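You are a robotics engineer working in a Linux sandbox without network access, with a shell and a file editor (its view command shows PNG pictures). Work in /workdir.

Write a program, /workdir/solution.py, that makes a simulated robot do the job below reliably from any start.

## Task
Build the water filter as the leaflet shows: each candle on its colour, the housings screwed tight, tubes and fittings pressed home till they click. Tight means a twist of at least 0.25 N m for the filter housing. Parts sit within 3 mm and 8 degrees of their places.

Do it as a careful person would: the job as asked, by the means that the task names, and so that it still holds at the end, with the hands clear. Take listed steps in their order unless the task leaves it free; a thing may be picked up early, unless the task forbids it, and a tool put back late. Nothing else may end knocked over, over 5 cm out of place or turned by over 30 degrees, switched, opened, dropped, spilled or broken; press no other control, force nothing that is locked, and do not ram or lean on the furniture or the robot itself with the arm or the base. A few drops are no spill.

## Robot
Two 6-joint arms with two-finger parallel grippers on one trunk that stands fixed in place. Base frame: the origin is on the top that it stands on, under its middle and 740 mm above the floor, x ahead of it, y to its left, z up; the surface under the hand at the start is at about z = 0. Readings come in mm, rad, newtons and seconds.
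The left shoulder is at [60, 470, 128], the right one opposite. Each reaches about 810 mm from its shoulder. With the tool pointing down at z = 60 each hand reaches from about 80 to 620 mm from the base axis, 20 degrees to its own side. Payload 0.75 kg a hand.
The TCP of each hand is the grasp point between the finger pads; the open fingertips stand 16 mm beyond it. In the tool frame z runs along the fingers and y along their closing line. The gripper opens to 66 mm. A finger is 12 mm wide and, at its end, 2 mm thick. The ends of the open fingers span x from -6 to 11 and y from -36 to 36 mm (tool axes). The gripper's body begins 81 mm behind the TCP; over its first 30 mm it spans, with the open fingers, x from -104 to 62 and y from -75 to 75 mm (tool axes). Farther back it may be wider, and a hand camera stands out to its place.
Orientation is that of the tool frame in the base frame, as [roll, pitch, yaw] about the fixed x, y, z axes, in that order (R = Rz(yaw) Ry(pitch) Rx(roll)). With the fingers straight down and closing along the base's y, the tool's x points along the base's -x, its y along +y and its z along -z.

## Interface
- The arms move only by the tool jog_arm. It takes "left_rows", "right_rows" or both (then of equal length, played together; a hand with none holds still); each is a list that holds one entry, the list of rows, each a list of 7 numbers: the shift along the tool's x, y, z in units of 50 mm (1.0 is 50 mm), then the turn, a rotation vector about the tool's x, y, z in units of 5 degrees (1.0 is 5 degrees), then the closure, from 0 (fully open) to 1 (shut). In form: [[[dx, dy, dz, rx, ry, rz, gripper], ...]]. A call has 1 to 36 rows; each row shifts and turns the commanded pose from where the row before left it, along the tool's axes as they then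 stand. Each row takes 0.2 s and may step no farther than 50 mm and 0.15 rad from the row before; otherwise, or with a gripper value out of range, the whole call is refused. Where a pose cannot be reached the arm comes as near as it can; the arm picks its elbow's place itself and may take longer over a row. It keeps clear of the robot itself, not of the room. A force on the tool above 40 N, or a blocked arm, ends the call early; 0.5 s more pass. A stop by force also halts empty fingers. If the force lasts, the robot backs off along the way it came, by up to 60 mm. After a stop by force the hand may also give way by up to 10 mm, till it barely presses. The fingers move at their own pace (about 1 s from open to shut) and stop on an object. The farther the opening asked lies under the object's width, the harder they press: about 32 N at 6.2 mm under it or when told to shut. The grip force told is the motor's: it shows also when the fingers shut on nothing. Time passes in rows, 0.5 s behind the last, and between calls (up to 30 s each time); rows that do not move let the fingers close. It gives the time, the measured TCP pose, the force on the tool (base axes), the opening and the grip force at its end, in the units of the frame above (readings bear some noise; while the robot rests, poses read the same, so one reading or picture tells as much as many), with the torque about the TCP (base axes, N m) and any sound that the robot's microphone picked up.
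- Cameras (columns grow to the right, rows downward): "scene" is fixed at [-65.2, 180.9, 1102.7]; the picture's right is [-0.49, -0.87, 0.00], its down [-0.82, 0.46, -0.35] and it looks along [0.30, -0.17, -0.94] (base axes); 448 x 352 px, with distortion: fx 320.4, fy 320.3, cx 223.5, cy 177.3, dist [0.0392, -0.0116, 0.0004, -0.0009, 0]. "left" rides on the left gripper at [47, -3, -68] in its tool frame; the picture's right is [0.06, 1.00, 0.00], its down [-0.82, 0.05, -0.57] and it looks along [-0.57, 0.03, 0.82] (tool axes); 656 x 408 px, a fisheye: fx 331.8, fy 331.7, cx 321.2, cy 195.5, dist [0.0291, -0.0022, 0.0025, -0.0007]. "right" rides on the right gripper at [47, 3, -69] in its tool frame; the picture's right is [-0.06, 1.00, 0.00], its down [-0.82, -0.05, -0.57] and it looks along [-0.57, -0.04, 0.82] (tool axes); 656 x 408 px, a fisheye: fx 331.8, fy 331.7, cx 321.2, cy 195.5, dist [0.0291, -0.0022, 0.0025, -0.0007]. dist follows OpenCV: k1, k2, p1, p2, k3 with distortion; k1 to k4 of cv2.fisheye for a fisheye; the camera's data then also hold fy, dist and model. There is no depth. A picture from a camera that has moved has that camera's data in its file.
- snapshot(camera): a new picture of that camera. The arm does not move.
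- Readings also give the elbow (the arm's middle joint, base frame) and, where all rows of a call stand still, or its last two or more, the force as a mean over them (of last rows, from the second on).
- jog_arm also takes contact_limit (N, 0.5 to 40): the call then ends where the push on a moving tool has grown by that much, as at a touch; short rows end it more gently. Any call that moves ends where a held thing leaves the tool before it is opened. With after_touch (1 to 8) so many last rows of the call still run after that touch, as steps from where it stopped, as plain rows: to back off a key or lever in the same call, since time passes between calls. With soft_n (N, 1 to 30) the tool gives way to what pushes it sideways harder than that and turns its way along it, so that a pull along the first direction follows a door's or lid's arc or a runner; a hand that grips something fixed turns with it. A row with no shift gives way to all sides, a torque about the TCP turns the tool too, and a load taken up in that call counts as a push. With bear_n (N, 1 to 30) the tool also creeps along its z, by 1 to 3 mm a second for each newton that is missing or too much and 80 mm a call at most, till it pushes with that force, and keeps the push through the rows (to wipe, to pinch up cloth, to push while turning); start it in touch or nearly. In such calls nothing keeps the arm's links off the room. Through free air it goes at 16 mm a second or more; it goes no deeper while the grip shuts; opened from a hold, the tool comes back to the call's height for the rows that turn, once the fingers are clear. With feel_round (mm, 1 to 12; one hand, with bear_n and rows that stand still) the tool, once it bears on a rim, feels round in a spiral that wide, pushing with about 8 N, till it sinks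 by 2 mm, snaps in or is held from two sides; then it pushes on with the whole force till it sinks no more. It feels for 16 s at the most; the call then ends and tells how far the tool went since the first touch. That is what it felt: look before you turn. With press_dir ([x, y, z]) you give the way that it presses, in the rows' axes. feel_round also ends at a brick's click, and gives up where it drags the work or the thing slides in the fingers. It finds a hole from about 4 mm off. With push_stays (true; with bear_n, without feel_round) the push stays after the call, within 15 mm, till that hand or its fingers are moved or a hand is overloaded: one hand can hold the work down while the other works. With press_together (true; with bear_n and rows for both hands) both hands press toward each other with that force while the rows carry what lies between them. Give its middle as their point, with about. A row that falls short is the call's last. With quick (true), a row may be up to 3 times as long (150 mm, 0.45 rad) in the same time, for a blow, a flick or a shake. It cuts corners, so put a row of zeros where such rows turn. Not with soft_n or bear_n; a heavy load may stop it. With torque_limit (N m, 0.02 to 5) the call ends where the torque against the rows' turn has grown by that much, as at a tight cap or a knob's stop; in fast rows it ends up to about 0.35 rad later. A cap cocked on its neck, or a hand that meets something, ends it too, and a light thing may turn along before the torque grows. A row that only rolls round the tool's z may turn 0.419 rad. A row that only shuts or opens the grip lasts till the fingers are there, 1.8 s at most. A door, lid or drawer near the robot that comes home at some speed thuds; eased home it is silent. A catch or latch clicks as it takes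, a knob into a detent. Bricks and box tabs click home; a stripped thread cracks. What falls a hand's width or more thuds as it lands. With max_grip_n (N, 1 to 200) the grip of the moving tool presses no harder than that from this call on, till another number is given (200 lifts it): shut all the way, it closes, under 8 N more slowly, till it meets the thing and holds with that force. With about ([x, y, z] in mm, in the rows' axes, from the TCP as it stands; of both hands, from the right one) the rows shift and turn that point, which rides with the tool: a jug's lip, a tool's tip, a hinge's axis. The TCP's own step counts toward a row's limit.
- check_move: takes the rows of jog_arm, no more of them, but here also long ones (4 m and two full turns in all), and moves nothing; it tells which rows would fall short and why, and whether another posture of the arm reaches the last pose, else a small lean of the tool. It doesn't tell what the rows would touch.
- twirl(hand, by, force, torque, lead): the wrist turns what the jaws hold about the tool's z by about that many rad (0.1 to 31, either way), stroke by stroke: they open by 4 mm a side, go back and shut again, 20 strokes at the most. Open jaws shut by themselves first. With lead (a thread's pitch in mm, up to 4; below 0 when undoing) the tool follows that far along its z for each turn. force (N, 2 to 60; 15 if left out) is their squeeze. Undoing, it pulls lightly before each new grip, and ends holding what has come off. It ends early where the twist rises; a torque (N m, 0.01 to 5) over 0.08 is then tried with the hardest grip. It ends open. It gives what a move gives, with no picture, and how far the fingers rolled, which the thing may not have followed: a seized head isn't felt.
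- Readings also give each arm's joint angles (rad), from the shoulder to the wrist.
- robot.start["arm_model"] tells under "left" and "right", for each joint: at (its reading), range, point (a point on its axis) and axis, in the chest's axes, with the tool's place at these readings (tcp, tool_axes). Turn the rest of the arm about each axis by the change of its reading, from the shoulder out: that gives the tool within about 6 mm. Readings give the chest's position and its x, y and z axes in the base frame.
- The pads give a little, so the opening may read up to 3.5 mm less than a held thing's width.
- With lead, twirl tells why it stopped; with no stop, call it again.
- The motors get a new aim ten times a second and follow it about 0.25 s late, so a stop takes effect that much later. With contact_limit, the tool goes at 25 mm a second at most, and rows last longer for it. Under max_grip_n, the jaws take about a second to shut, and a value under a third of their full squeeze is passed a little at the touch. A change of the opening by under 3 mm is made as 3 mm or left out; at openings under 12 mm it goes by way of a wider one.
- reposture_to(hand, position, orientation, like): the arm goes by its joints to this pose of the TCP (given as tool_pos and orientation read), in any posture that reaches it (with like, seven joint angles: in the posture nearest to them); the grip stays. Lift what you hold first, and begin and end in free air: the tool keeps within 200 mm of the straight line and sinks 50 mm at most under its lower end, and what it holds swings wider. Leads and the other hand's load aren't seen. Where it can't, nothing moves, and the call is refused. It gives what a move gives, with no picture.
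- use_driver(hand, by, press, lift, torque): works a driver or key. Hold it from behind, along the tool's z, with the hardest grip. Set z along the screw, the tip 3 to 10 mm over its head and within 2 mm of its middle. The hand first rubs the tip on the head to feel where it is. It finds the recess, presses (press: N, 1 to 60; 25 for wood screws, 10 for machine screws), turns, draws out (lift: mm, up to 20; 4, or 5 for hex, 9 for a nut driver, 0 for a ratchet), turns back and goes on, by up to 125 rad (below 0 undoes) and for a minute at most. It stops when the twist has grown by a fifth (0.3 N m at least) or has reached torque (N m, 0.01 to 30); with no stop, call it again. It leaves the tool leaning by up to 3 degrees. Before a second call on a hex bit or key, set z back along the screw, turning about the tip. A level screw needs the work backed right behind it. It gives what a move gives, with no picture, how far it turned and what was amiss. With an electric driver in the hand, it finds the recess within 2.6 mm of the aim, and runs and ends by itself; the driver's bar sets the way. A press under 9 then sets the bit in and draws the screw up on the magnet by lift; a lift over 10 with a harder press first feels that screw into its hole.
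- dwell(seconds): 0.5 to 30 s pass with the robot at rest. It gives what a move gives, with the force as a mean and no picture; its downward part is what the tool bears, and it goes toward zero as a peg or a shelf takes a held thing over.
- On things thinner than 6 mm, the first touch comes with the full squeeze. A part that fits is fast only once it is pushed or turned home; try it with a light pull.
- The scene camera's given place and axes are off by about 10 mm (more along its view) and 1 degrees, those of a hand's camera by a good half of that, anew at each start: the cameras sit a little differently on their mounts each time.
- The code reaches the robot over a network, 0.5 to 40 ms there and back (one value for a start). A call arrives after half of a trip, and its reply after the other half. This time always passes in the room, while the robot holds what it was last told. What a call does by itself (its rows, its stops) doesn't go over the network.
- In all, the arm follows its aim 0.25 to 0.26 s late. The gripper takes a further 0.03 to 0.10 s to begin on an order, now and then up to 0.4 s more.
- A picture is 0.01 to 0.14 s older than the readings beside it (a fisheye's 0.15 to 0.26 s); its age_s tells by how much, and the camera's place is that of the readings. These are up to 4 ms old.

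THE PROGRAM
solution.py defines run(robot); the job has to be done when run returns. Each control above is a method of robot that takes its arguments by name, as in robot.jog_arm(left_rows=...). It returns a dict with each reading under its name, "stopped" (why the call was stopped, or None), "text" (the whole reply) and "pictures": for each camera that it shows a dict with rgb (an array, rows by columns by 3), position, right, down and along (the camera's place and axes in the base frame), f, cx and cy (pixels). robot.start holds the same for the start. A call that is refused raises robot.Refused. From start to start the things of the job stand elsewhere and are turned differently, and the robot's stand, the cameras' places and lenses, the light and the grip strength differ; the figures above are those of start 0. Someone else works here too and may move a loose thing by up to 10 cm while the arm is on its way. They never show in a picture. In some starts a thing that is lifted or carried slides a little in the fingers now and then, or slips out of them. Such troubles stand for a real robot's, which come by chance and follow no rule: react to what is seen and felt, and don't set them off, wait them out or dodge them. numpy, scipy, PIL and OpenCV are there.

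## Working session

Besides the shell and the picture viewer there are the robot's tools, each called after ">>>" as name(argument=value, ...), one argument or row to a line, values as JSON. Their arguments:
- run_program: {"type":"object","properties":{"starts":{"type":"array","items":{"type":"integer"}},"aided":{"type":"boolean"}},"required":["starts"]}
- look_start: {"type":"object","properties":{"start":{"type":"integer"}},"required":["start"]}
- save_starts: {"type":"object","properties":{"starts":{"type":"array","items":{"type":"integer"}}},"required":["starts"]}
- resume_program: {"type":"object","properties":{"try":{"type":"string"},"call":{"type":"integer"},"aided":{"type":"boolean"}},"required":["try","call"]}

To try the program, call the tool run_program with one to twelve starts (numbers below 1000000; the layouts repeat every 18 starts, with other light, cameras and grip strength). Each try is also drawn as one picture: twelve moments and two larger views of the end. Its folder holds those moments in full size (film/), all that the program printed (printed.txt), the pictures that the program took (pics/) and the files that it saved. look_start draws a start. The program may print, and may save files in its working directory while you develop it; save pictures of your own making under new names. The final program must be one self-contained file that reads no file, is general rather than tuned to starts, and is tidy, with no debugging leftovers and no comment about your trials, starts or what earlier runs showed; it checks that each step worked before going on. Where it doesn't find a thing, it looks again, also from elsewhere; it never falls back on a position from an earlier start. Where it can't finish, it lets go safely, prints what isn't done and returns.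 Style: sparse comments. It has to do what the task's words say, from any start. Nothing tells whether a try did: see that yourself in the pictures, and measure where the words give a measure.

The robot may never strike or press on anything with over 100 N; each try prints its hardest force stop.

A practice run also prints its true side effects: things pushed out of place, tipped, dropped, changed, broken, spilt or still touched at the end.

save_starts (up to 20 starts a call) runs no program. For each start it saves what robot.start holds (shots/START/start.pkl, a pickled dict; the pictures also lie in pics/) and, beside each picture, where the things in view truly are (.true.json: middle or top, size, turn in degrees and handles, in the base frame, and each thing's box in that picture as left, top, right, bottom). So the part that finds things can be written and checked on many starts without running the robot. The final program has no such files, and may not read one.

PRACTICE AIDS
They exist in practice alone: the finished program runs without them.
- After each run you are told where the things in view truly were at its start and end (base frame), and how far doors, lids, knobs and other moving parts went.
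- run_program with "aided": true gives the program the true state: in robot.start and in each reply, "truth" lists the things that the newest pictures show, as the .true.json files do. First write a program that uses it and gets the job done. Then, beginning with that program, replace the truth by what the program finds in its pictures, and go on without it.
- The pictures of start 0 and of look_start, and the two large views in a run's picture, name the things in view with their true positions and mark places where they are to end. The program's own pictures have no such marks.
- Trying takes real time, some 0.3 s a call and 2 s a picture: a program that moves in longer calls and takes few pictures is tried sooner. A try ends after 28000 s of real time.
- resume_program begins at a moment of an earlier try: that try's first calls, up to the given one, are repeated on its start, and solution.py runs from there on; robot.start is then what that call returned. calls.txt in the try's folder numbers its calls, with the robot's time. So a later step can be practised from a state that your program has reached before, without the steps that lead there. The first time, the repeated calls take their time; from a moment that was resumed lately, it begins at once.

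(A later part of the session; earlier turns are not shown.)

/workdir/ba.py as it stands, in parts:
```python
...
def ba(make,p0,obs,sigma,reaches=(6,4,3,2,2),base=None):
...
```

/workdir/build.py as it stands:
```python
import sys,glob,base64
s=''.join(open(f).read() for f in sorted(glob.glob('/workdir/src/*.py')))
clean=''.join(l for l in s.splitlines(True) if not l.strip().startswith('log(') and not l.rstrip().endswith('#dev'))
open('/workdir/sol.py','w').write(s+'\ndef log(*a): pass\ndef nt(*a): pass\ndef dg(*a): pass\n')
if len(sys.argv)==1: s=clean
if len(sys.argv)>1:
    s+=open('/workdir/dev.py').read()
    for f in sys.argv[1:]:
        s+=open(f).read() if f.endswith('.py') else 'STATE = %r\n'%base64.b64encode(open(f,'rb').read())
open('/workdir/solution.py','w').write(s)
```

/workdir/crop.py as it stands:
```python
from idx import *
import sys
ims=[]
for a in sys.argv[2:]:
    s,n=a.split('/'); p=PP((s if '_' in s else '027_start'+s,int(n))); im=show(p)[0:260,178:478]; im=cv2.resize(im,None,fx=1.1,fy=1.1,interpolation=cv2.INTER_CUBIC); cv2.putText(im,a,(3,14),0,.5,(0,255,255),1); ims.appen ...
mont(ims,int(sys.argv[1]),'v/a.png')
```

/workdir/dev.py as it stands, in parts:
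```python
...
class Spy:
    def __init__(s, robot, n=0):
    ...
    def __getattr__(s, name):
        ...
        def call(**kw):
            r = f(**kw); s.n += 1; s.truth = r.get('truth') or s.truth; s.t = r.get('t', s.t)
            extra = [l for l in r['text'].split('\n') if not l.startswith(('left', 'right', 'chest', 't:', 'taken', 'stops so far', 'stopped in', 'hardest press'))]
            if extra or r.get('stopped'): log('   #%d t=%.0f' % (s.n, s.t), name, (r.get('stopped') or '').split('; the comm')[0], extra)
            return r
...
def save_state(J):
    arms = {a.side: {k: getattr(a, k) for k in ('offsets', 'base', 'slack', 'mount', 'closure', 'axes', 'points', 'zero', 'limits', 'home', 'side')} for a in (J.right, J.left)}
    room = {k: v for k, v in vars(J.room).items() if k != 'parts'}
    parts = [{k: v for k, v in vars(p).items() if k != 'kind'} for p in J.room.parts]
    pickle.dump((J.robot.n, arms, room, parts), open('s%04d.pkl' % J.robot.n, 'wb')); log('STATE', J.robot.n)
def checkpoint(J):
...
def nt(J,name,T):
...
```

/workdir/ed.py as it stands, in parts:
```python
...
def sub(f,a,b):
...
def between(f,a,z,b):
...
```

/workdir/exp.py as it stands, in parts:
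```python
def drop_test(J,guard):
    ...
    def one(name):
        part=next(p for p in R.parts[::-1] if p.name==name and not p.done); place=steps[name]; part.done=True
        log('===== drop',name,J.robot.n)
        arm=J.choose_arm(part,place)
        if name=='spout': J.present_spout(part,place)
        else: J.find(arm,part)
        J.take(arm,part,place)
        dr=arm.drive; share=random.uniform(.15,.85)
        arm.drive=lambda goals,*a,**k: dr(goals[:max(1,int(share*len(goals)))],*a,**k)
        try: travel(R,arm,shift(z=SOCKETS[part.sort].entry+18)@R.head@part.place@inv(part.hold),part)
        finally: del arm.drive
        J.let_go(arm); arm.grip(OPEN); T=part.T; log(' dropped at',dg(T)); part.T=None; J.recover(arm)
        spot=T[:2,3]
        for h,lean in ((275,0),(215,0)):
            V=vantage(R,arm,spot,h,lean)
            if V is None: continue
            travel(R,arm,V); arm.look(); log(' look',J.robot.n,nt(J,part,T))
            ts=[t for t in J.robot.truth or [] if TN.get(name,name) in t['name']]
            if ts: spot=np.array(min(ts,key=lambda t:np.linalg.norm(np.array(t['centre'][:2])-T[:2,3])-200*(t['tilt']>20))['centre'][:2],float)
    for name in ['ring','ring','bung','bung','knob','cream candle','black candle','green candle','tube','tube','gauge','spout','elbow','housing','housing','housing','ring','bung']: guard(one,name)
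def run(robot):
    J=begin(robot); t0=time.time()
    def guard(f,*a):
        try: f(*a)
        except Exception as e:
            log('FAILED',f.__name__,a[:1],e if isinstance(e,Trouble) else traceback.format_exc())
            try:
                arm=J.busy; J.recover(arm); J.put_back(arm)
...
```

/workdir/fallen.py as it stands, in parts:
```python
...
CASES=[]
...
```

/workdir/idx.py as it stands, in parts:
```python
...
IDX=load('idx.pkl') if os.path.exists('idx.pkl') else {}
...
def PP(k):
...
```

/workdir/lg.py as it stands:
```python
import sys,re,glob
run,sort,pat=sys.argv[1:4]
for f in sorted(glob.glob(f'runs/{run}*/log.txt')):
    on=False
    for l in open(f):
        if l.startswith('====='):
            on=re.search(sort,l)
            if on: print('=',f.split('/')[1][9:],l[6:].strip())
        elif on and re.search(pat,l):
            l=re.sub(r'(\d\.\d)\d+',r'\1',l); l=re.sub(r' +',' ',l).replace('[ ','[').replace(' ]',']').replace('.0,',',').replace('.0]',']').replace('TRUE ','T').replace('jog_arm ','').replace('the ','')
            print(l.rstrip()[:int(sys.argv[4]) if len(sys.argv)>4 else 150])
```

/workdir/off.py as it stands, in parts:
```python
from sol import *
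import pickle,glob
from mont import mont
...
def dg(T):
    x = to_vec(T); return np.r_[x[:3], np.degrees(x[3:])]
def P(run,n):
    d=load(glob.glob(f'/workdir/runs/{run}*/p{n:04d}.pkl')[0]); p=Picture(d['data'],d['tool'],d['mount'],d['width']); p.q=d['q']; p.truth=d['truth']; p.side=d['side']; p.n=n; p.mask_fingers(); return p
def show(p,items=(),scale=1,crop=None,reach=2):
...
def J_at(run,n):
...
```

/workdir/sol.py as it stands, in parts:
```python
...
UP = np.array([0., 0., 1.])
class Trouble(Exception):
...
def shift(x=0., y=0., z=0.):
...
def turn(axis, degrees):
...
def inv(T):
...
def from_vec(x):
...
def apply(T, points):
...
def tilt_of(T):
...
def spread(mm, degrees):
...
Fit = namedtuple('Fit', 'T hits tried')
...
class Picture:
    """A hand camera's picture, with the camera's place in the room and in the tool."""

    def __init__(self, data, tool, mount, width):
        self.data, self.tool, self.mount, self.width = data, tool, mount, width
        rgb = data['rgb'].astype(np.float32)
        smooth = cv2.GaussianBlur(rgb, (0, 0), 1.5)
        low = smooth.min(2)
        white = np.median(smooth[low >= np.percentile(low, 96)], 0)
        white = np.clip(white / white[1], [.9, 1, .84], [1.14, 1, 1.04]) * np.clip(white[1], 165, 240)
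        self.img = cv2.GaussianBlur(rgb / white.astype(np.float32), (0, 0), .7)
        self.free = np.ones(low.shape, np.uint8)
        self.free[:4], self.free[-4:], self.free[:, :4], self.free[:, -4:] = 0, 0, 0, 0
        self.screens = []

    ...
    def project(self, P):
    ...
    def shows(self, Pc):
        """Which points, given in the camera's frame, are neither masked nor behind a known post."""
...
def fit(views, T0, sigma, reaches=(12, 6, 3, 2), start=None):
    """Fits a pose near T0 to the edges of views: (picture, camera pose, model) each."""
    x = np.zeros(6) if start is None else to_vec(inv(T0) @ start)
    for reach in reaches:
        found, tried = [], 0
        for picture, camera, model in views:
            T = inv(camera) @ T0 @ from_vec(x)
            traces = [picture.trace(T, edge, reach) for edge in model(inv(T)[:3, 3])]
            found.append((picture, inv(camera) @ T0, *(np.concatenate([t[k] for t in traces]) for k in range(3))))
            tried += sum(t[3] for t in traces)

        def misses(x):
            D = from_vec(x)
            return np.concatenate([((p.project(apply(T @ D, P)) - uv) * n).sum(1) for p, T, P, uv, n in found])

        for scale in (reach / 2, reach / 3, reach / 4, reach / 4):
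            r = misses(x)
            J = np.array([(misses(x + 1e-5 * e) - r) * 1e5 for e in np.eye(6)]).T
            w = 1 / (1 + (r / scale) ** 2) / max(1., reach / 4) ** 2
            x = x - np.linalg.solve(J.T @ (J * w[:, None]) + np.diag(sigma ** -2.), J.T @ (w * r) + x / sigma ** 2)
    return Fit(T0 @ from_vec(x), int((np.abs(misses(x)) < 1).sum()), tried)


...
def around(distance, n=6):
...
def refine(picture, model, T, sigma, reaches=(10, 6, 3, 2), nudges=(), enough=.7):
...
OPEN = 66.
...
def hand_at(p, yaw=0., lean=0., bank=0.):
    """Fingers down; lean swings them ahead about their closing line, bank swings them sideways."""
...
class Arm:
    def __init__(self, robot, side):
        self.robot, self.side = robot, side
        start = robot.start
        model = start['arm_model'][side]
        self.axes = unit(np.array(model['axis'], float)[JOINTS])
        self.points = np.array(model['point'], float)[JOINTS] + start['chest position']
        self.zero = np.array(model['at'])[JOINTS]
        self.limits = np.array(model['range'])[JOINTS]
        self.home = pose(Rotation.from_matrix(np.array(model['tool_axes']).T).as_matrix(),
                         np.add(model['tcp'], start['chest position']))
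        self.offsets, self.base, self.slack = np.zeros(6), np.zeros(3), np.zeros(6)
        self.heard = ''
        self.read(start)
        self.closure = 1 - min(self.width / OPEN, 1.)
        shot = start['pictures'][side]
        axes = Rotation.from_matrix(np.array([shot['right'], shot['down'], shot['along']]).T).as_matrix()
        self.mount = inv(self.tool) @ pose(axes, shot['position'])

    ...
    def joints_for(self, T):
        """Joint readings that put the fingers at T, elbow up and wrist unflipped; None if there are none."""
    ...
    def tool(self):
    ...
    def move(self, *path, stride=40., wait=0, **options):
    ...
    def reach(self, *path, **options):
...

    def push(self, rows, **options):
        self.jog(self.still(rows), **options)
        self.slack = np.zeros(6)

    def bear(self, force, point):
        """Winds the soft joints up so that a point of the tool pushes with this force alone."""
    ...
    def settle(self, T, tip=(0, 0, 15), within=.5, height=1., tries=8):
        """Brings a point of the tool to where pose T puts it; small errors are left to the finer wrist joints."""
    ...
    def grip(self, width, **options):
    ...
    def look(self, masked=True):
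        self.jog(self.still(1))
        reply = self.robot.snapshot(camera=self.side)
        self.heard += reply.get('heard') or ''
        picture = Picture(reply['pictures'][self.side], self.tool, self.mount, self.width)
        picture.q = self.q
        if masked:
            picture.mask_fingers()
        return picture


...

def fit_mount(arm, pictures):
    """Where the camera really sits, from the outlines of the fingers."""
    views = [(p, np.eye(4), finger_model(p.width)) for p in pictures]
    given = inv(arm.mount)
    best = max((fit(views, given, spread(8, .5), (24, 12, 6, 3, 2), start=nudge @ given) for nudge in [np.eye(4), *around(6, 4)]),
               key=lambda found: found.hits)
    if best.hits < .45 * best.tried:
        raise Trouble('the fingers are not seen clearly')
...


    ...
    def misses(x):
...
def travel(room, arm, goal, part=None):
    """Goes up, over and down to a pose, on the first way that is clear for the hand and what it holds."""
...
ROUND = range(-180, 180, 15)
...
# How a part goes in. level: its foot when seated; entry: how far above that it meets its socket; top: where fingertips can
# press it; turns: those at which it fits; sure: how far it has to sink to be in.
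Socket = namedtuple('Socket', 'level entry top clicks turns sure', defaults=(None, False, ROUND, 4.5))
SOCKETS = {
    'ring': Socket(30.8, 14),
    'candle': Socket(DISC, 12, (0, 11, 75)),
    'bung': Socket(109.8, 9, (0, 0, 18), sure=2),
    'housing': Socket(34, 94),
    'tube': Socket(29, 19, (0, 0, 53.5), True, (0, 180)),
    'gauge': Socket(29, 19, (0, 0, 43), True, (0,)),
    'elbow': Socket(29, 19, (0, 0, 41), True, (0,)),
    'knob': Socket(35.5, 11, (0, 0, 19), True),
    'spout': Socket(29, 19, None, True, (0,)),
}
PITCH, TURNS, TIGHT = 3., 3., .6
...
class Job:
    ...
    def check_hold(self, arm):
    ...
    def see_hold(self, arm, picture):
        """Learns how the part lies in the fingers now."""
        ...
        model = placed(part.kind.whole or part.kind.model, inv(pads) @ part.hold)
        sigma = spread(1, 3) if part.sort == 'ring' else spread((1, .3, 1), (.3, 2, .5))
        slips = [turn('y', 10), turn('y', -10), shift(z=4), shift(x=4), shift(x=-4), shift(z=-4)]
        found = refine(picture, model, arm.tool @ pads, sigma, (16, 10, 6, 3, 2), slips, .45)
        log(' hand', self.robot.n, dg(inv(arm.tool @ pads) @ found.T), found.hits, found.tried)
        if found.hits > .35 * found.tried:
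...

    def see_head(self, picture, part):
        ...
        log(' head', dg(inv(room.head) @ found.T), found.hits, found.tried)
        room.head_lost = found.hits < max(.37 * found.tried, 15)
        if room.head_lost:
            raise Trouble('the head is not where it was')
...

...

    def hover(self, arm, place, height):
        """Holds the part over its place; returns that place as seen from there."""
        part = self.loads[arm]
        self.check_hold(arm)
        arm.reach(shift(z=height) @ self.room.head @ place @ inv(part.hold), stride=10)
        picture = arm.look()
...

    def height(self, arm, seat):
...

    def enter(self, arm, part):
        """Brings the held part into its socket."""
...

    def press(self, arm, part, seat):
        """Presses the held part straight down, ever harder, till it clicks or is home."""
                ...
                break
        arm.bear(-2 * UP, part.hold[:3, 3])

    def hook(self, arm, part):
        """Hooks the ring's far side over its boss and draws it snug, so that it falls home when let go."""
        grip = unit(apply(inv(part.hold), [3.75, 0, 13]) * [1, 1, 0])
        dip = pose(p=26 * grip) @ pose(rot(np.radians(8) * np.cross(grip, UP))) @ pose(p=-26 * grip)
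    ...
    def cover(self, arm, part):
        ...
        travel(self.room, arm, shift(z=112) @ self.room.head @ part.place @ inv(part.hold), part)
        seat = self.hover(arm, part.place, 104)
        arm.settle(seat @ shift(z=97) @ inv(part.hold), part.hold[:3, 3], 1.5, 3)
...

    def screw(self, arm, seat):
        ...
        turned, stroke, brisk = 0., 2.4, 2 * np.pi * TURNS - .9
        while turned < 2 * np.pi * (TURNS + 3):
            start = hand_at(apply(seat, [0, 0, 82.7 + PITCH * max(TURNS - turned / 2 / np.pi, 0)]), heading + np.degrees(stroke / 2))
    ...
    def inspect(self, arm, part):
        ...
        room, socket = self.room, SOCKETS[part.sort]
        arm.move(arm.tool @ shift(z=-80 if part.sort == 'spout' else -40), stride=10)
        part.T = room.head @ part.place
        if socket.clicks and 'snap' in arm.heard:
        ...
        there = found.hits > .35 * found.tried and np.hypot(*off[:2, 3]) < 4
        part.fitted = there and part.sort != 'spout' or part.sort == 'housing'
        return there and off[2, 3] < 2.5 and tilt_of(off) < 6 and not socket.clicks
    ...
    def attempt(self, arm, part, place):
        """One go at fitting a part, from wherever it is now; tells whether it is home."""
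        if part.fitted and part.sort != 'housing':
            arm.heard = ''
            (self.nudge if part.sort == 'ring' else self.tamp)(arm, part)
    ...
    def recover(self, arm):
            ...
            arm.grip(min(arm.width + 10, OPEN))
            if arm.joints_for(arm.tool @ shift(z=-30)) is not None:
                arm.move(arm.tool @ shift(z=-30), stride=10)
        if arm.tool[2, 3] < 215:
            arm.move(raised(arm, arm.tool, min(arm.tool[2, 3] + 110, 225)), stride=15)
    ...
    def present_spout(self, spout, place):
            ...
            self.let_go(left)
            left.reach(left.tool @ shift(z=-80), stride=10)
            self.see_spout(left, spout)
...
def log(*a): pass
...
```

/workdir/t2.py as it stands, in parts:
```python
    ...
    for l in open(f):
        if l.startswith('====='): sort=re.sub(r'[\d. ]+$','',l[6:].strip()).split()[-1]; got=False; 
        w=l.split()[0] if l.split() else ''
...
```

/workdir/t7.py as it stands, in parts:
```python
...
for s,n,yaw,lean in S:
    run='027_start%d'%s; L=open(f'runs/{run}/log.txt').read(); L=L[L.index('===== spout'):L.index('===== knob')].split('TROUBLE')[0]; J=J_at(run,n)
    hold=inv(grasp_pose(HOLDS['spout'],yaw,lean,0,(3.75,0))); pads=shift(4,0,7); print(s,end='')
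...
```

View /workdir/v/a.png

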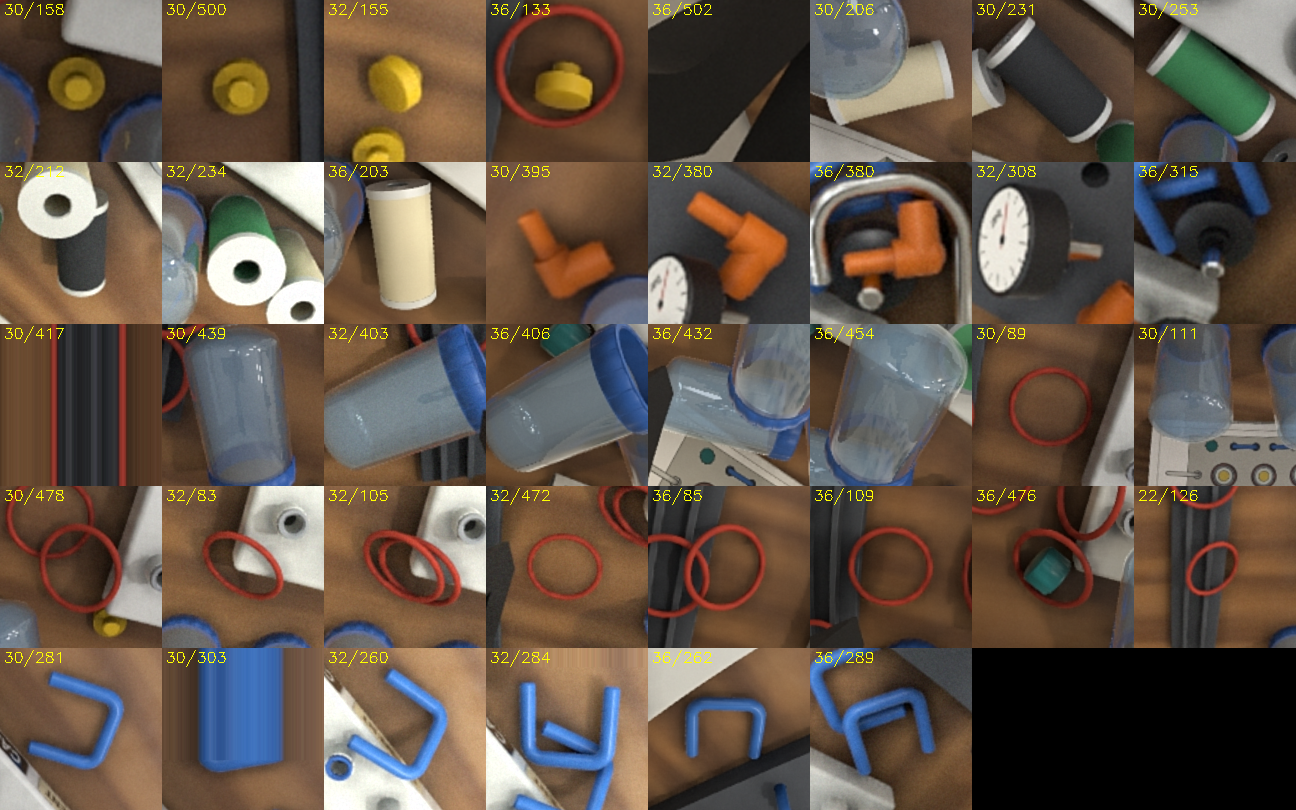

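```bash
cd /workdir && export OMP_NUM_THREADS=1
cat > t9.py <<'E'
from idx import *
import re,collections
D=collections.defaultdict(list)
for f in sorted(glob.glob('runs/027_start*/log.txt')):
    for l in open(f):
        if l.startswith('====='): sort=re.sub(r'[\d. ]+$','',l[6:].strip()).replace('drop ','').replace('fetch ',''); first=True
        w=l.split()
        if w and (w[0]=='track' or w[0]=='hand' and first): D[sort,w[0]].append((round(int(w[-2])/max(int(w[-1]),1),2),f[14:16]+'/'+w[1])); first=w[0]!='hand'
for k,v in sorted(D.items()): v.sort(); print(k,'med',v[len(v)//2][0],' '.join('%s:%s'%(b,a) for a,b in v[:5]))
p=PP(('027_start17',342))
for uv in ((322,102),(280,102),(322,60)): print(p.data['rgb'][uv[1],uv[0]],cv2.cvtColor(p.img[uv[1],uv[0]][None,None],cv2.COLOR_RGB2HSV), p.data['rgb'][uv[1],uv[0]]/p.img[uv[1],uv[0]])
E
python3 t9.py
```

```text
('black candle', 'hand') med 0.7 15/254:0.54 17/239:0.63 16/235:0.67 22/334:0.68 29/252:0.7
('black candle', 'track') med 0.82 15/247:0.65 16/228:0.67 22/323:0.75 18/211:0.76 30/215:0.76
('bung', 'hand') med 0.91 25/384:0.5 19/420:0.52 20/401:0.59 29/404:0.59 17/317:0.7
('bung', 'track') med 0.81 17/342:0.11 17/366:0.11 17/378:0.11 17/354:0.16 17/392:0.39
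('cream candle', 'hand') med 0.71 17/199:0.52 15/217:0.58 16/197:0.67 18/180:0.7 19/219:0.71
('cream candle', 'track') med 0.75 19/207:0.63 20/188:0.63 17/192:0.64 30/192:0.64 15/210:0.65
('elbow', 'hand') med 0.65 15/881:0.6 22/982:0.6 17/829:0.65 19/916:0.65 25/894:0.65
('elbow', 'track') med 0.7 15/954:0.35 15/970:0.36 25/887:0.49 15/951:0.53 15/984:0.53
('gauge', 'hand') med 0.98 25/833:0.75 15/811:0.84 17/760:0.98 18/1109:0.98 19/846:0.98
('gauge', 'track') med 0.95 15/801:0.91 15/804:0.91 25/824:0.92 20/796:0.93 25/821:0.93
('green candle', 'hand') med 0.78 17/273:0.63 15/285:0.66 16/265:0.67 22/372:0.74 18/262:0.78
('green candle', 'track') med 0.83 36/236:0.09 17/262:0.7 17/259:0.71 30/240:0.71 15/277:0.73
('housing', 'hand') med 0.69 18/962:0.55 16/453:0.6 17/485:0.62 29/599:0.65 15/647:0.66
('housing', 'track') med 0.75 17/419:0.18 36/415:0.48 15/449:0.56 22/564:0.58 20/466:0.59
('knob', 'hand') med 0.66 15/1091:0.62 25/1038:0.62 16/995:0.64 18/1271:0.64 17/1009:0.66
('knob', 'track') med 0.71 32/161:0.0 18/1248:0.31 18/1260:0.37 16/986:0.45 30/167:0.49
('ring', 'hand') med 0.98 16/77:0.95 19/125:0.95 20/110:0.95 25/209:0.95 17/81:0.96
('ring', 'track') med 0.98 30/460:0.85 36/91:0.87 30/463:0.88 22/234:0.91 36/94:0.91
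('slide', 'track') med 0.8 15/324:0.64 22/410:0.64 19/325:0.74 19/322:0.8 15/321:0.81
('spout', 'hand') med 0.76 25/939:0.62 20/916:0.66 29/860:0.66 19/959:0.69 22/1045:0.76
('spout', 'track') med 0.91 15/1071:0.2 15/1044:0.24 16/961:0.29 16/973:0.29 25/1002:0.29
('tube', 'hand') med 0.8 19/701:0.6 20/770:0.69 15/738:0.73 25/763:0.74 22/877:0.75
('tube', 'track') med 0.91 19/788:0.23 19/758:0.26 19/776:0.26 17/689:0.68 36/272:0.68
[131 112  35] [[[55.19  0.68  0.71]]] [183.33 165.72 151.23]
[109  91  25] [[[53.75  0.71  0.6 ]]] [182.67 164.62 142.64]
[121 105  36] [[[55.45  0.63  0.67]]] [179.63 163.75 145.75]
```

```bash
cd /workdir && export OMP_NUM_THREADS=1 && cat > t9.py <<'E'
from idx import *
for s in (15,16,17,18,19,20,22,25,29):
    run='027_start%d'%s; R=J_at(run,61).room; W={'left':[],'right':[]}; cal={'left':[],'right':[]}
    for k in list(k for k in IDX if k[0]==run)[:110]:
        p=PP(k); rgb=p.data['rgb'].astype(np.float32)
        if k[1]<55:
            sm=cv2.GaussianBlur(rgb,(0,0),1.5); low=sm.min(2); w=np.median(sm[low>=np.percentile(low,96)],0)
            if k[1]<23 or k[1]>40: cal[p.side].append(w/w[1])
        pts=apply(inv(p.camera)@R.head,[(x,y,30) for x in(-45,-38) for y in range(-150,151,10)]); ok=p.shows(pts)
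        if ok.sum()>10 and k[1]>60:
            uv=p.project(pts[ok]).astype(int); w=np.median(rgb[uv[:,1],uv[:,0]],0)
            if w.min()>110: W[p.side].append(w/w[1])
    print(s,'plate',np.percentile(W['right'],[10,50,90],axis=0)[:,[0,2]].T.ravel(),'cal',np.median(cal['right'],0)[[0,2]],np.median(cal['left'],0)[[0,2]])
E
python3 t9.py; python3 crop.py 4 18/1248 18/1260 16/986 25/887
```

```text
15 plate [1.01 1.02 1.03 0.94 0.95 0.96] cal [1.03 0.94] [1.01 0.97]
16 plate [0.99 1.   1.   0.92 0.93 0.94] cal [1.   0.93] [1.05 0.93]
17 plate [0.91 0.91 0.92 1.   1.01 1.02] cal [0.92 1.01] [0.99 0.96]
18 plate [1.03 1.03 1.04 0.94 0.95 0.96] cal [1.04 0.94] [1.01 0.93]
19 plate [1.   1.06 1.07 0.93 0.94 0.97] cal [1.02 0.93] [1.04 0.94]
20 plate [0.98 0.99 1.   0.96 0.97 0.97] cal [0.99 0.96] [1.01 0.92]
22 plate [1.01 1.02 1.02 0.94 0.94 0.95] cal [1.02 0.94] [1.02 0.96]
25 plate [0.98 0.99 1.   1.   1.   1.01] cal [0.99 1.  ] [0.99 0.96]
29 plate [1.   1.01 1.02 0.94 0.94 0.96] cal [1.01 0.95] [1.01 0.95]
```

View /workdir/v/a.png

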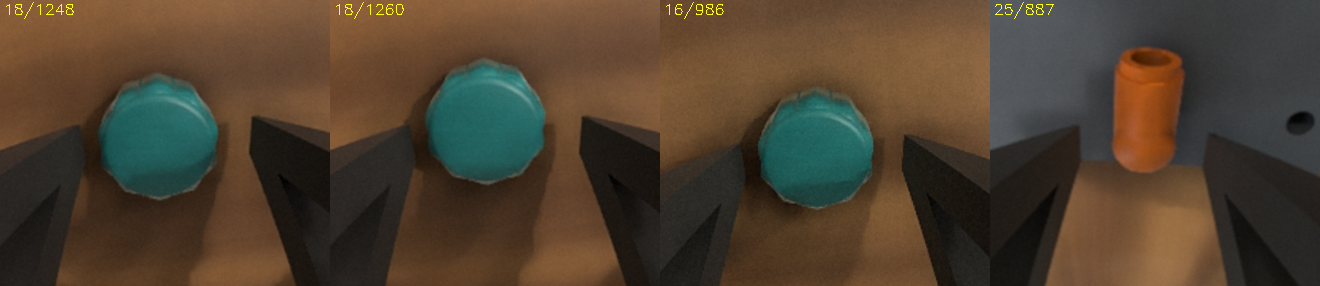

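```bash
cd /workdir && python3 lg.py '027_start1[67]' 'fetch' "plan|turn|TROUBLE|confirm|tight|stopped" 130; grep -A22 Traceback runs/027_start17/log.txt | grep -v '\^\^\|~~' | tail -9 | cut -c1-170; grep -h "tight way" runs/027_start[12]*/log.txt | tr '\n' ' '; python3 lg.py '027_start[12]' 'fetch' "turn|confirm" 130 | paste - - - | cut -c1-130
```

```text
= 16 fetch spout 804
 turn spout 65 0
 plan ('left', -5, 355, 42, 0, (3.7, 0), 2.7, 10.9)
 TROUBLE 819 a pose is out of reach
= 16 fetch spout 822
 confirm 825 [-2.7 -0.1 0.0 -0.5 0.4 -2.1] 64 87
 turn spout 0 0
 plan ('right', -25, 335, 49, 0, (3.7, 0), 6.3, 5.0)
= 17 fetch spout 782
 turn spout 45 15
 plan ('left', -15, 345, 42, 0, (3.7, 0), 3.5, 4.1)
 confirm 800 [-3.5 2.7 -0.0 -1.0 1.0 -2.1] 48 88
 plan ('right', -15, 345, 42, 0, (3.7, 0), 9.3, 6.9)
 TROUBLE 810 there is no clear way for right arm
= 17 fetch spout 812
    if step():
  File "solution.py", line 1579, in <lambda>
    self.persist(lambda: self.attempt(self.choose_arm(part, place), part, place), 'the %s could not be fitted' % name, 6)
  File "solution.py", line 1506, in attempt
    (self.nudge if part.sort == 'ring' else self.tamp)(arm, part)
  File "solution.py", line 1479, in tamp
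    top = apply(seat, socket.top)
  File "solution.py", line 58, in apply
    return np.asarray(points, float) @ T[:3, :3].T + T[:3, 3]
 tight way -10.19178959639866 = 15 fetch spout 831	 turn spout 65 0	 confirm 849 [-6. -2.3 -1.0 -1.7 1.9 -0.4] 63 93
= 16 fetch spout 804	 turn spout 65 0	= 16 fetch spout 822
 confirm 825 [-2.7 -0.1 0.0 -0.5 0.4 -2.1] 64 87	 turn spout 0 0	= 17 fetch spout 782
 turn spout 45 15	 confirm 800 [-3.5 2.7 -0.0 -1.0 1.0 -2.1] 48 88	= 17 fetch spout 812
= 18 fetch spout 1130	 turn spout 65 0	 confirm 1149 [-4.7 -1.8 -0.0 -0.5 1.2 2.1] 77 91
= 19 fetch spout 867	 turn spout 45 0	 confirm 885 [-2.2 2.8 -0.2 0.3 1.1 0.2] 73 94
= 20 fetch spout 829	 turn spout 25 0	 confirm 847 [-2.6 0.0 -0.2 0.4 0.5 -0.2] 67 94
= 22 fetch spout 933	 turn spout 65 0	 confirm 954 [1.3 0.1 -1.3 -1.5 0.1 0.4] 76 91
= 25 fetch spout 849	 turn spout 65 0	 confirm 867 [-5.3 -1.9 0.0 -0.1 2.3 0.9] 72 91
= 29 fetch spout 789	 turn spout 65 0	 confirm 807 [-9.0 -1.2 0.5 -1.5 2.6 -1.8] 67 90
```

```bash
cd /workdir && export OMP_NUM_THREADS=1 && cat > e1.py <<'E'
from ed import *
sub(A,"def __init__(self, data, tool, mount, width):","def __init__(self, data, tool, mount, width, cast=None):")
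sub(A,"""        white = np.clip(white / white[1], [.9, 1, .84], [1.14, 1, 1.04]) * np.clip(white[1], 165, 240)
        self.img = cv2.GaussianBlur(rgb / white.astype(np.float32), (0, 0), .7)
""","""        self.cast = np.clip(white / white[1], [.86, 1, .84], [1.16, 1, 1.1]) if cast is None else cast
        self.img = cv2.GaussianBlur(rgb / np.float32(self.cast * np.clip(white[1], 165, 240)), (0, 0), .7)
""")
sub(A,"    return Fit(T0 @ from_vec(x), int((np.abs(misses(x)) < 1).sum()), tried)","""    depths = np.concatenate([apply(T @ from_vec(x), P)[:, 2] for _, T, P, _, _ in found])
    return Fit(T0 @ from_vec(x), int((np.abs(misses(x)) < np.clip(140 / depths, 1, 1.6)).sum()), tried)""")
sub(C,"self.tool, self.mount, self.width)","self.tool, self.mount, self.width, self.cast)")
sub(C,"        self.heard = ''\n","        self.heard, self.cast = '', None\n")
sub(D,"    fit_mount(arm, pictures)\n    sightings = []\n","    arm.cast = np.median([picture.cast for picture in pictures], 0)\n    fit_mount(arm, pictures)\n")
sub(C,"    def push(self,",'''    def back_off(self, distance):
        """Draws back along the fingers, as far as the arm can."""
        way = (self.tool @ shift(z=-share * distance) for share in (1, .8, .6, .4, .2))
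        self.move(next((T for T in way if self.joints_for(T) is not None), self.tool), stride=10)

    def push(self,''')
sub(F,"turns: those at which it fits; sure: how far it has to sink to be in.","turns: those at which it fits; sure: how far it has to sink to be in; aside: from where its socket shows well.")
sub(F,"turns sure', defaults=(None, False, ROUND, 4.5))","turns sure aside', defaults=(None, False, ROUND, 4.5, (0, 0)))")
sub(F,"(0, 0, 41), True, (0,))","(0, 0, 41), True, (0,), aside=(20, 6))")
sub(F,"None, True, (0,)),","None, True, (0,), aside=(7, -24)),")
sub(F,"Socket(34, 94)","Socket(34, 94, aside=(-45, 0))")
sub(F,"""        sigma = spread(1, 3) if part.sort == 'ring' else spread((1, .3, 1), (.3, 2, .5))
        slips = [turn('y', 10), turn('y', -10), shift(z=4), shift(x=4), shift(x=-4), shift(z=-4)]
        found = refine(picture, model, arm.tool @ pads, sigma, (16, 10, 6, 3, 2), slips, .45)
""","""        sigma = {'ring': spread(1, 3), 'spout': spread((3, .4, 3), (1, 4, 1))}.get(part.sort, spread((1, .3, 1), (.3, 2, .5)))
        slips = [turn('y', sign * angle) for angle in (10, 22, 35, 48) for sign in (1, -1)]
        slips += [shift(x, 0, z) for x, z in ((0, 4), (4, 0), (-4, 0), (0, -4), (0, 9), (4, 5))]
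        found = refine(picture, model, arm.tool @ pads, sigma, (16, 10, 6, 3, 2), slips, .75)
""")
sub(F,"        room.head_lost = found.hits < max(.37 * found.tried, 15)\n","        if found.tried < 30:\n            return room.head\n        room.head_lost = found.hits < max(.35 * found.tried, 15)\n")
sub(F,'''    def hover(self, arm, place, height):
        """Holds the part over its place; returns that place as seen from there."""
        part = self.loads[arm]
        self.check_hold(arm)
        arm.reach(shift(z=height) @ self.room.head @ place @ inv(part.hold), stride=10)''','''    def hover(self, arm, place, height, aside=(0, 0)):
        """Holds the part over its place; returns that place as seen from there."""
        part = self.loads[arm]
        self.check_hold(arm)
        arm.reach(self.room.head @ shift(*aside, height) @ place @ inv(part.hold), stride=10)''')
between(F,"    def enter(self, arm, part):","    def press(",'''    def is_in(self, arm, part, seat, height):
        """Whether the held part has clicked, or else looks to be in its socket below some height."""
        if 'snap' in arm.heard:
            return True
        self.see_hold(arm, arm.look())
        off = inv(seat) @ part.T
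        log(' seen', dg(off), nt(self, part, seat))
        return off[2, 3] < height and np.hypot(*off[:2, 3]) < 6.5 and tilt_of(off) < 12

    def sink(self, arm, part, seat):
        """Lowers the held part onto its socket, and feels for the opening if it lands on the rim."""
        socket = SOCKETS[part.sort]
        entry, inside = socket.entry, socket.entry - socket.sure
        for level in (entry - 3.5, max(entry - 8, 3)):
            arm.move(seat @ shift(z=level) @ inv(part.hold), stride=3)
            log(' in', dg(inv(seat) @ arm.tool @ part.hold), arm.force)
            if not inside < self.height(arm, seat) < level + 1.5:
                break
        for force in (9, 12) if part.sort == 'bung' else ():
            if self.height(arm, seat) > inside:
                arm.bear(-force * UP, part.hold[:3, 3])
                log(' borne', dg(inv(seat) @ arm.tool @ part.hold), arm.force)
        if self.height(arm, seat) > inside and part.sort != 'bung':
            arm.push(5, bear_n=5, feel_round=4, press_dir=[float(v) for v in -arm.tool[2, :3]])
            log(' felt', dg(inv(seat) @ arm.tool @ part.hold), arm.force)

    def enter(self, arm, part):
        """Brings the held part into its socket."""
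        socket = SOCKETS[part.sort]
        travel(self.room, arm, shift(z=socket.entry + 18) @ self.room.head @ part.place @ inv(part.hold), part)
        for nudge in [np.eye(4)] * 2 + around(1.5, 3):
            seat = self.hover(arm, part.place, socket.entry + 8, socket.aside)
            if any(socket.aside):
                arm.reach(seat @ shift(z=socket.entry + 8) @ inv(part.hold), stride=8)
            arm.settle(seat @ nudge @ shift(z=socket.entry + 2.5) @ inv(part.hold), part.hold[:3, 3], .7, 1.2)
            log(' over', self.robot.n, dg(inv(seat) @ arm.tool @ part.hold), nt(self, part, seat))
            arm.heard = ''
            self.sink(arm, part, seat @ nudge)
            if self.is_in(arm, part, seat, socket.entry - socket.sure + .5):
                return seat
            arm.move(shift(z=socket.entry + 8 - self.height(arm, seat)) @ arm.tool, stride=5)
        raise Trouble('the %s does not go in' % part.name)

''')
sub(F,"""        arm.bear(-2 * UP, part.hold[:3, 3])

    def hook""","""        arm.bear(-2 * UP, part.hold[:3, 3])
        if clicks and not self.is_in(arm, part, seat, 8):
            raise Trouble('the %s has missed its socket' % part.name)

    def hook""")
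sub(F,"part.place, 104)","part.place, 106, SOCKETS['housing'].aside)\n        arm.reach(seat @ shift(z=104) @ inv(part.hold), stride=15)")
sub(F,"        arm.move(arm.tool @ shift(z=-80 if part.sort == 'spout' else -40), stride=10)\n","        arm.back_off(80 if part.sort == 'spout' else 40)\n")
sub(F,"""            if arm.joints_for(arm.tool @ shift(z=-30)) is not None:
                arm.move(arm.tool @ shift(z=-30), stride=10)
""","            arm.back_off(30)\n")
sub(F,"left.reach(left.tool @ shift(z=-80), stride=10)","left.back_off(80)")
sub(F,"        if part.fitted and part.sort != 'housing':\n            arm.heard","        part.fitted &= part.sort != 'spout'\n        if part.fitted and part.sort != 'housing':\n            arm.heard")
sub(F,"there and part.sort != 'spout' or part.sort == 'housing'","there or part.sort == 'housing'")
sub(F,"while turned < 2 * np.pi * (TURNS + 3):","while turned < 2 * np.pi * (TURNS + 1):")
sub(F,"""            arm.grip(OPEN)
        raise Trouble('the housing does not come tight')
""","""            arm.grip(OPEN)
        self.reseat(arm, seat, heading)
        raise Trouble('the housing does not come tight')

    def reseat(self, arm, seat, heading):
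        \"\"\"A housing that spins freely has missed its thread: lifts it a little and sets it down again.\"\"\"
        T = hand_at(apply(seat, [0, 0, 80]), heading)
        arm.reach(T)
        arm.settle(T, (0, 0, 0), 1, 2, 4)
        arm.grip(0)
        arm.move(shift(z=15) @ T, stride=3)
        arm.settle(shift(z=15) @ T, (0, 0, 80), .7, 6, 4)
        arm.move(shift(z=6) @ T, stride=2, wait=1)
        log(' reseated', dg(inv(T) @ arm.tool), arm.force, nt(self, 'housing', seat))
        arm.grip(OPEN)
""")
sub('off.py',"def P(run,n):","""_C={}
def cast(run,side):
    if (run,side) not in _C:
        ds=[d for d in map(load,sorted(glob.glob(f'/workdir/runs/{run}/p00[0-5]*.pkl'))) if d['side']==side][1:6]
        _C[run,side]=np.median([Picture(d['data'],0,0,0).cast for d in ds],0) if ds else None
    return _C[run,side]
def P(run,n):""")
sub('off.py',"d['mount'],d['width']); p.q","d['mount'],d['width'],cast(run,d['side'])); p.q")
sub('idx.py',"d['mount'],d['width']); p.q","d['mount'],d['width'],cast(k[0],d['side'])); p.q")
sub('dev.py',"'home', 'side')","'home', 'side', 'cast')")
sub('dev.py',"            extra = [","            if name=='jog_arm': CALLS.append((s.n,sys._getframe(2).f_code.co_name,sys._getframe(3).f_code.co_name,kw,{k:v for k,v in r.items() if k=='t' or k=='stopped' or k.startswith(list(kw)[0][:4])}))\n            extra = [")
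sub('dev.py',"import pickle,","CALLS=[]\nimport sys, pickle,")
sub('dev.py',"; log('STATE', J.robot.n)","; log('STATE', J.robot.n); pickle.dump(CALLS,open('calls.pkl','wb'))")
E
python3 e1.py; python3 build.py exp.py; sed -i 's/J=J_at(run,n)$/J=J_at(run,n); [p.place.__setitem__((2,3),34) for p in J.room.parts if p.name=="housing"]/' t7.py; python3 t7.py
```

```text
15 | 997 (-1.5 -7.3 29) t(-2 -3) 88% | 1013 (-3.2 0.7 18) t(-1 -0) 94% | 1017 (-7.1 4.8 32) t(0 -1) 90% | 1023 (-8.6 6.5 18) t(-1 -3) 88%
16 | 877 (1.3 -2.0 25) t(1 1) 93% | 892 (-3.3 0.6 18) t(2 5) 85% | 896 (-7.6 3.3 27) t(3 4) 83% | 908 (3.7 -9.0 -4) t(-5 -7) 67%
17 | 855 (2.6 1.6 26) t(-0 -1) 89% | 864 (-4.2 -1.8 18) t(-1 4) 86% | 868 (-1.8 3.2 26) t(1 0) 88% | 884 (-5.0 -0.9 18) t(0 7) 82%
18 | 1218 (3.0 1.7 27) t(1 -2) 94% | 1232 (2.4 -1.9 2) t(1 -1) 91%
19 | 959 (6.7 -0.8 19) t(-0 -2) 94% | 965 (3.4 -2.3 7) t(0 -0) 78%
20 | 916 (3.9 -1.1 28) t(-0 -1) 95%
22 | 1045 (7.1 -1.2 24) t(0 0) 96% | 1052 (3.3 -2.6 9) t(-0 -1) 80%
25 | 939 (-3.4 0.7 27) t(-0 2) 93% | 955 (-2.7 -1.1 18) t(1 6) 84% | 959 (-9.8 4.9 29) t(4 8) 83% | 965 (-10.0 3.6 14) t(2 7) 85%
29 | 860 (1.3 -1.2 28) t(-0 -1) 95% | 871 (2.0 -1.5 2) t(-2 -1) 78% | 875 (-2.9 10.0 26) t(-2 -0) 92% | 889 (-3.5 -0.6 19) t(-0 3) 89%
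```

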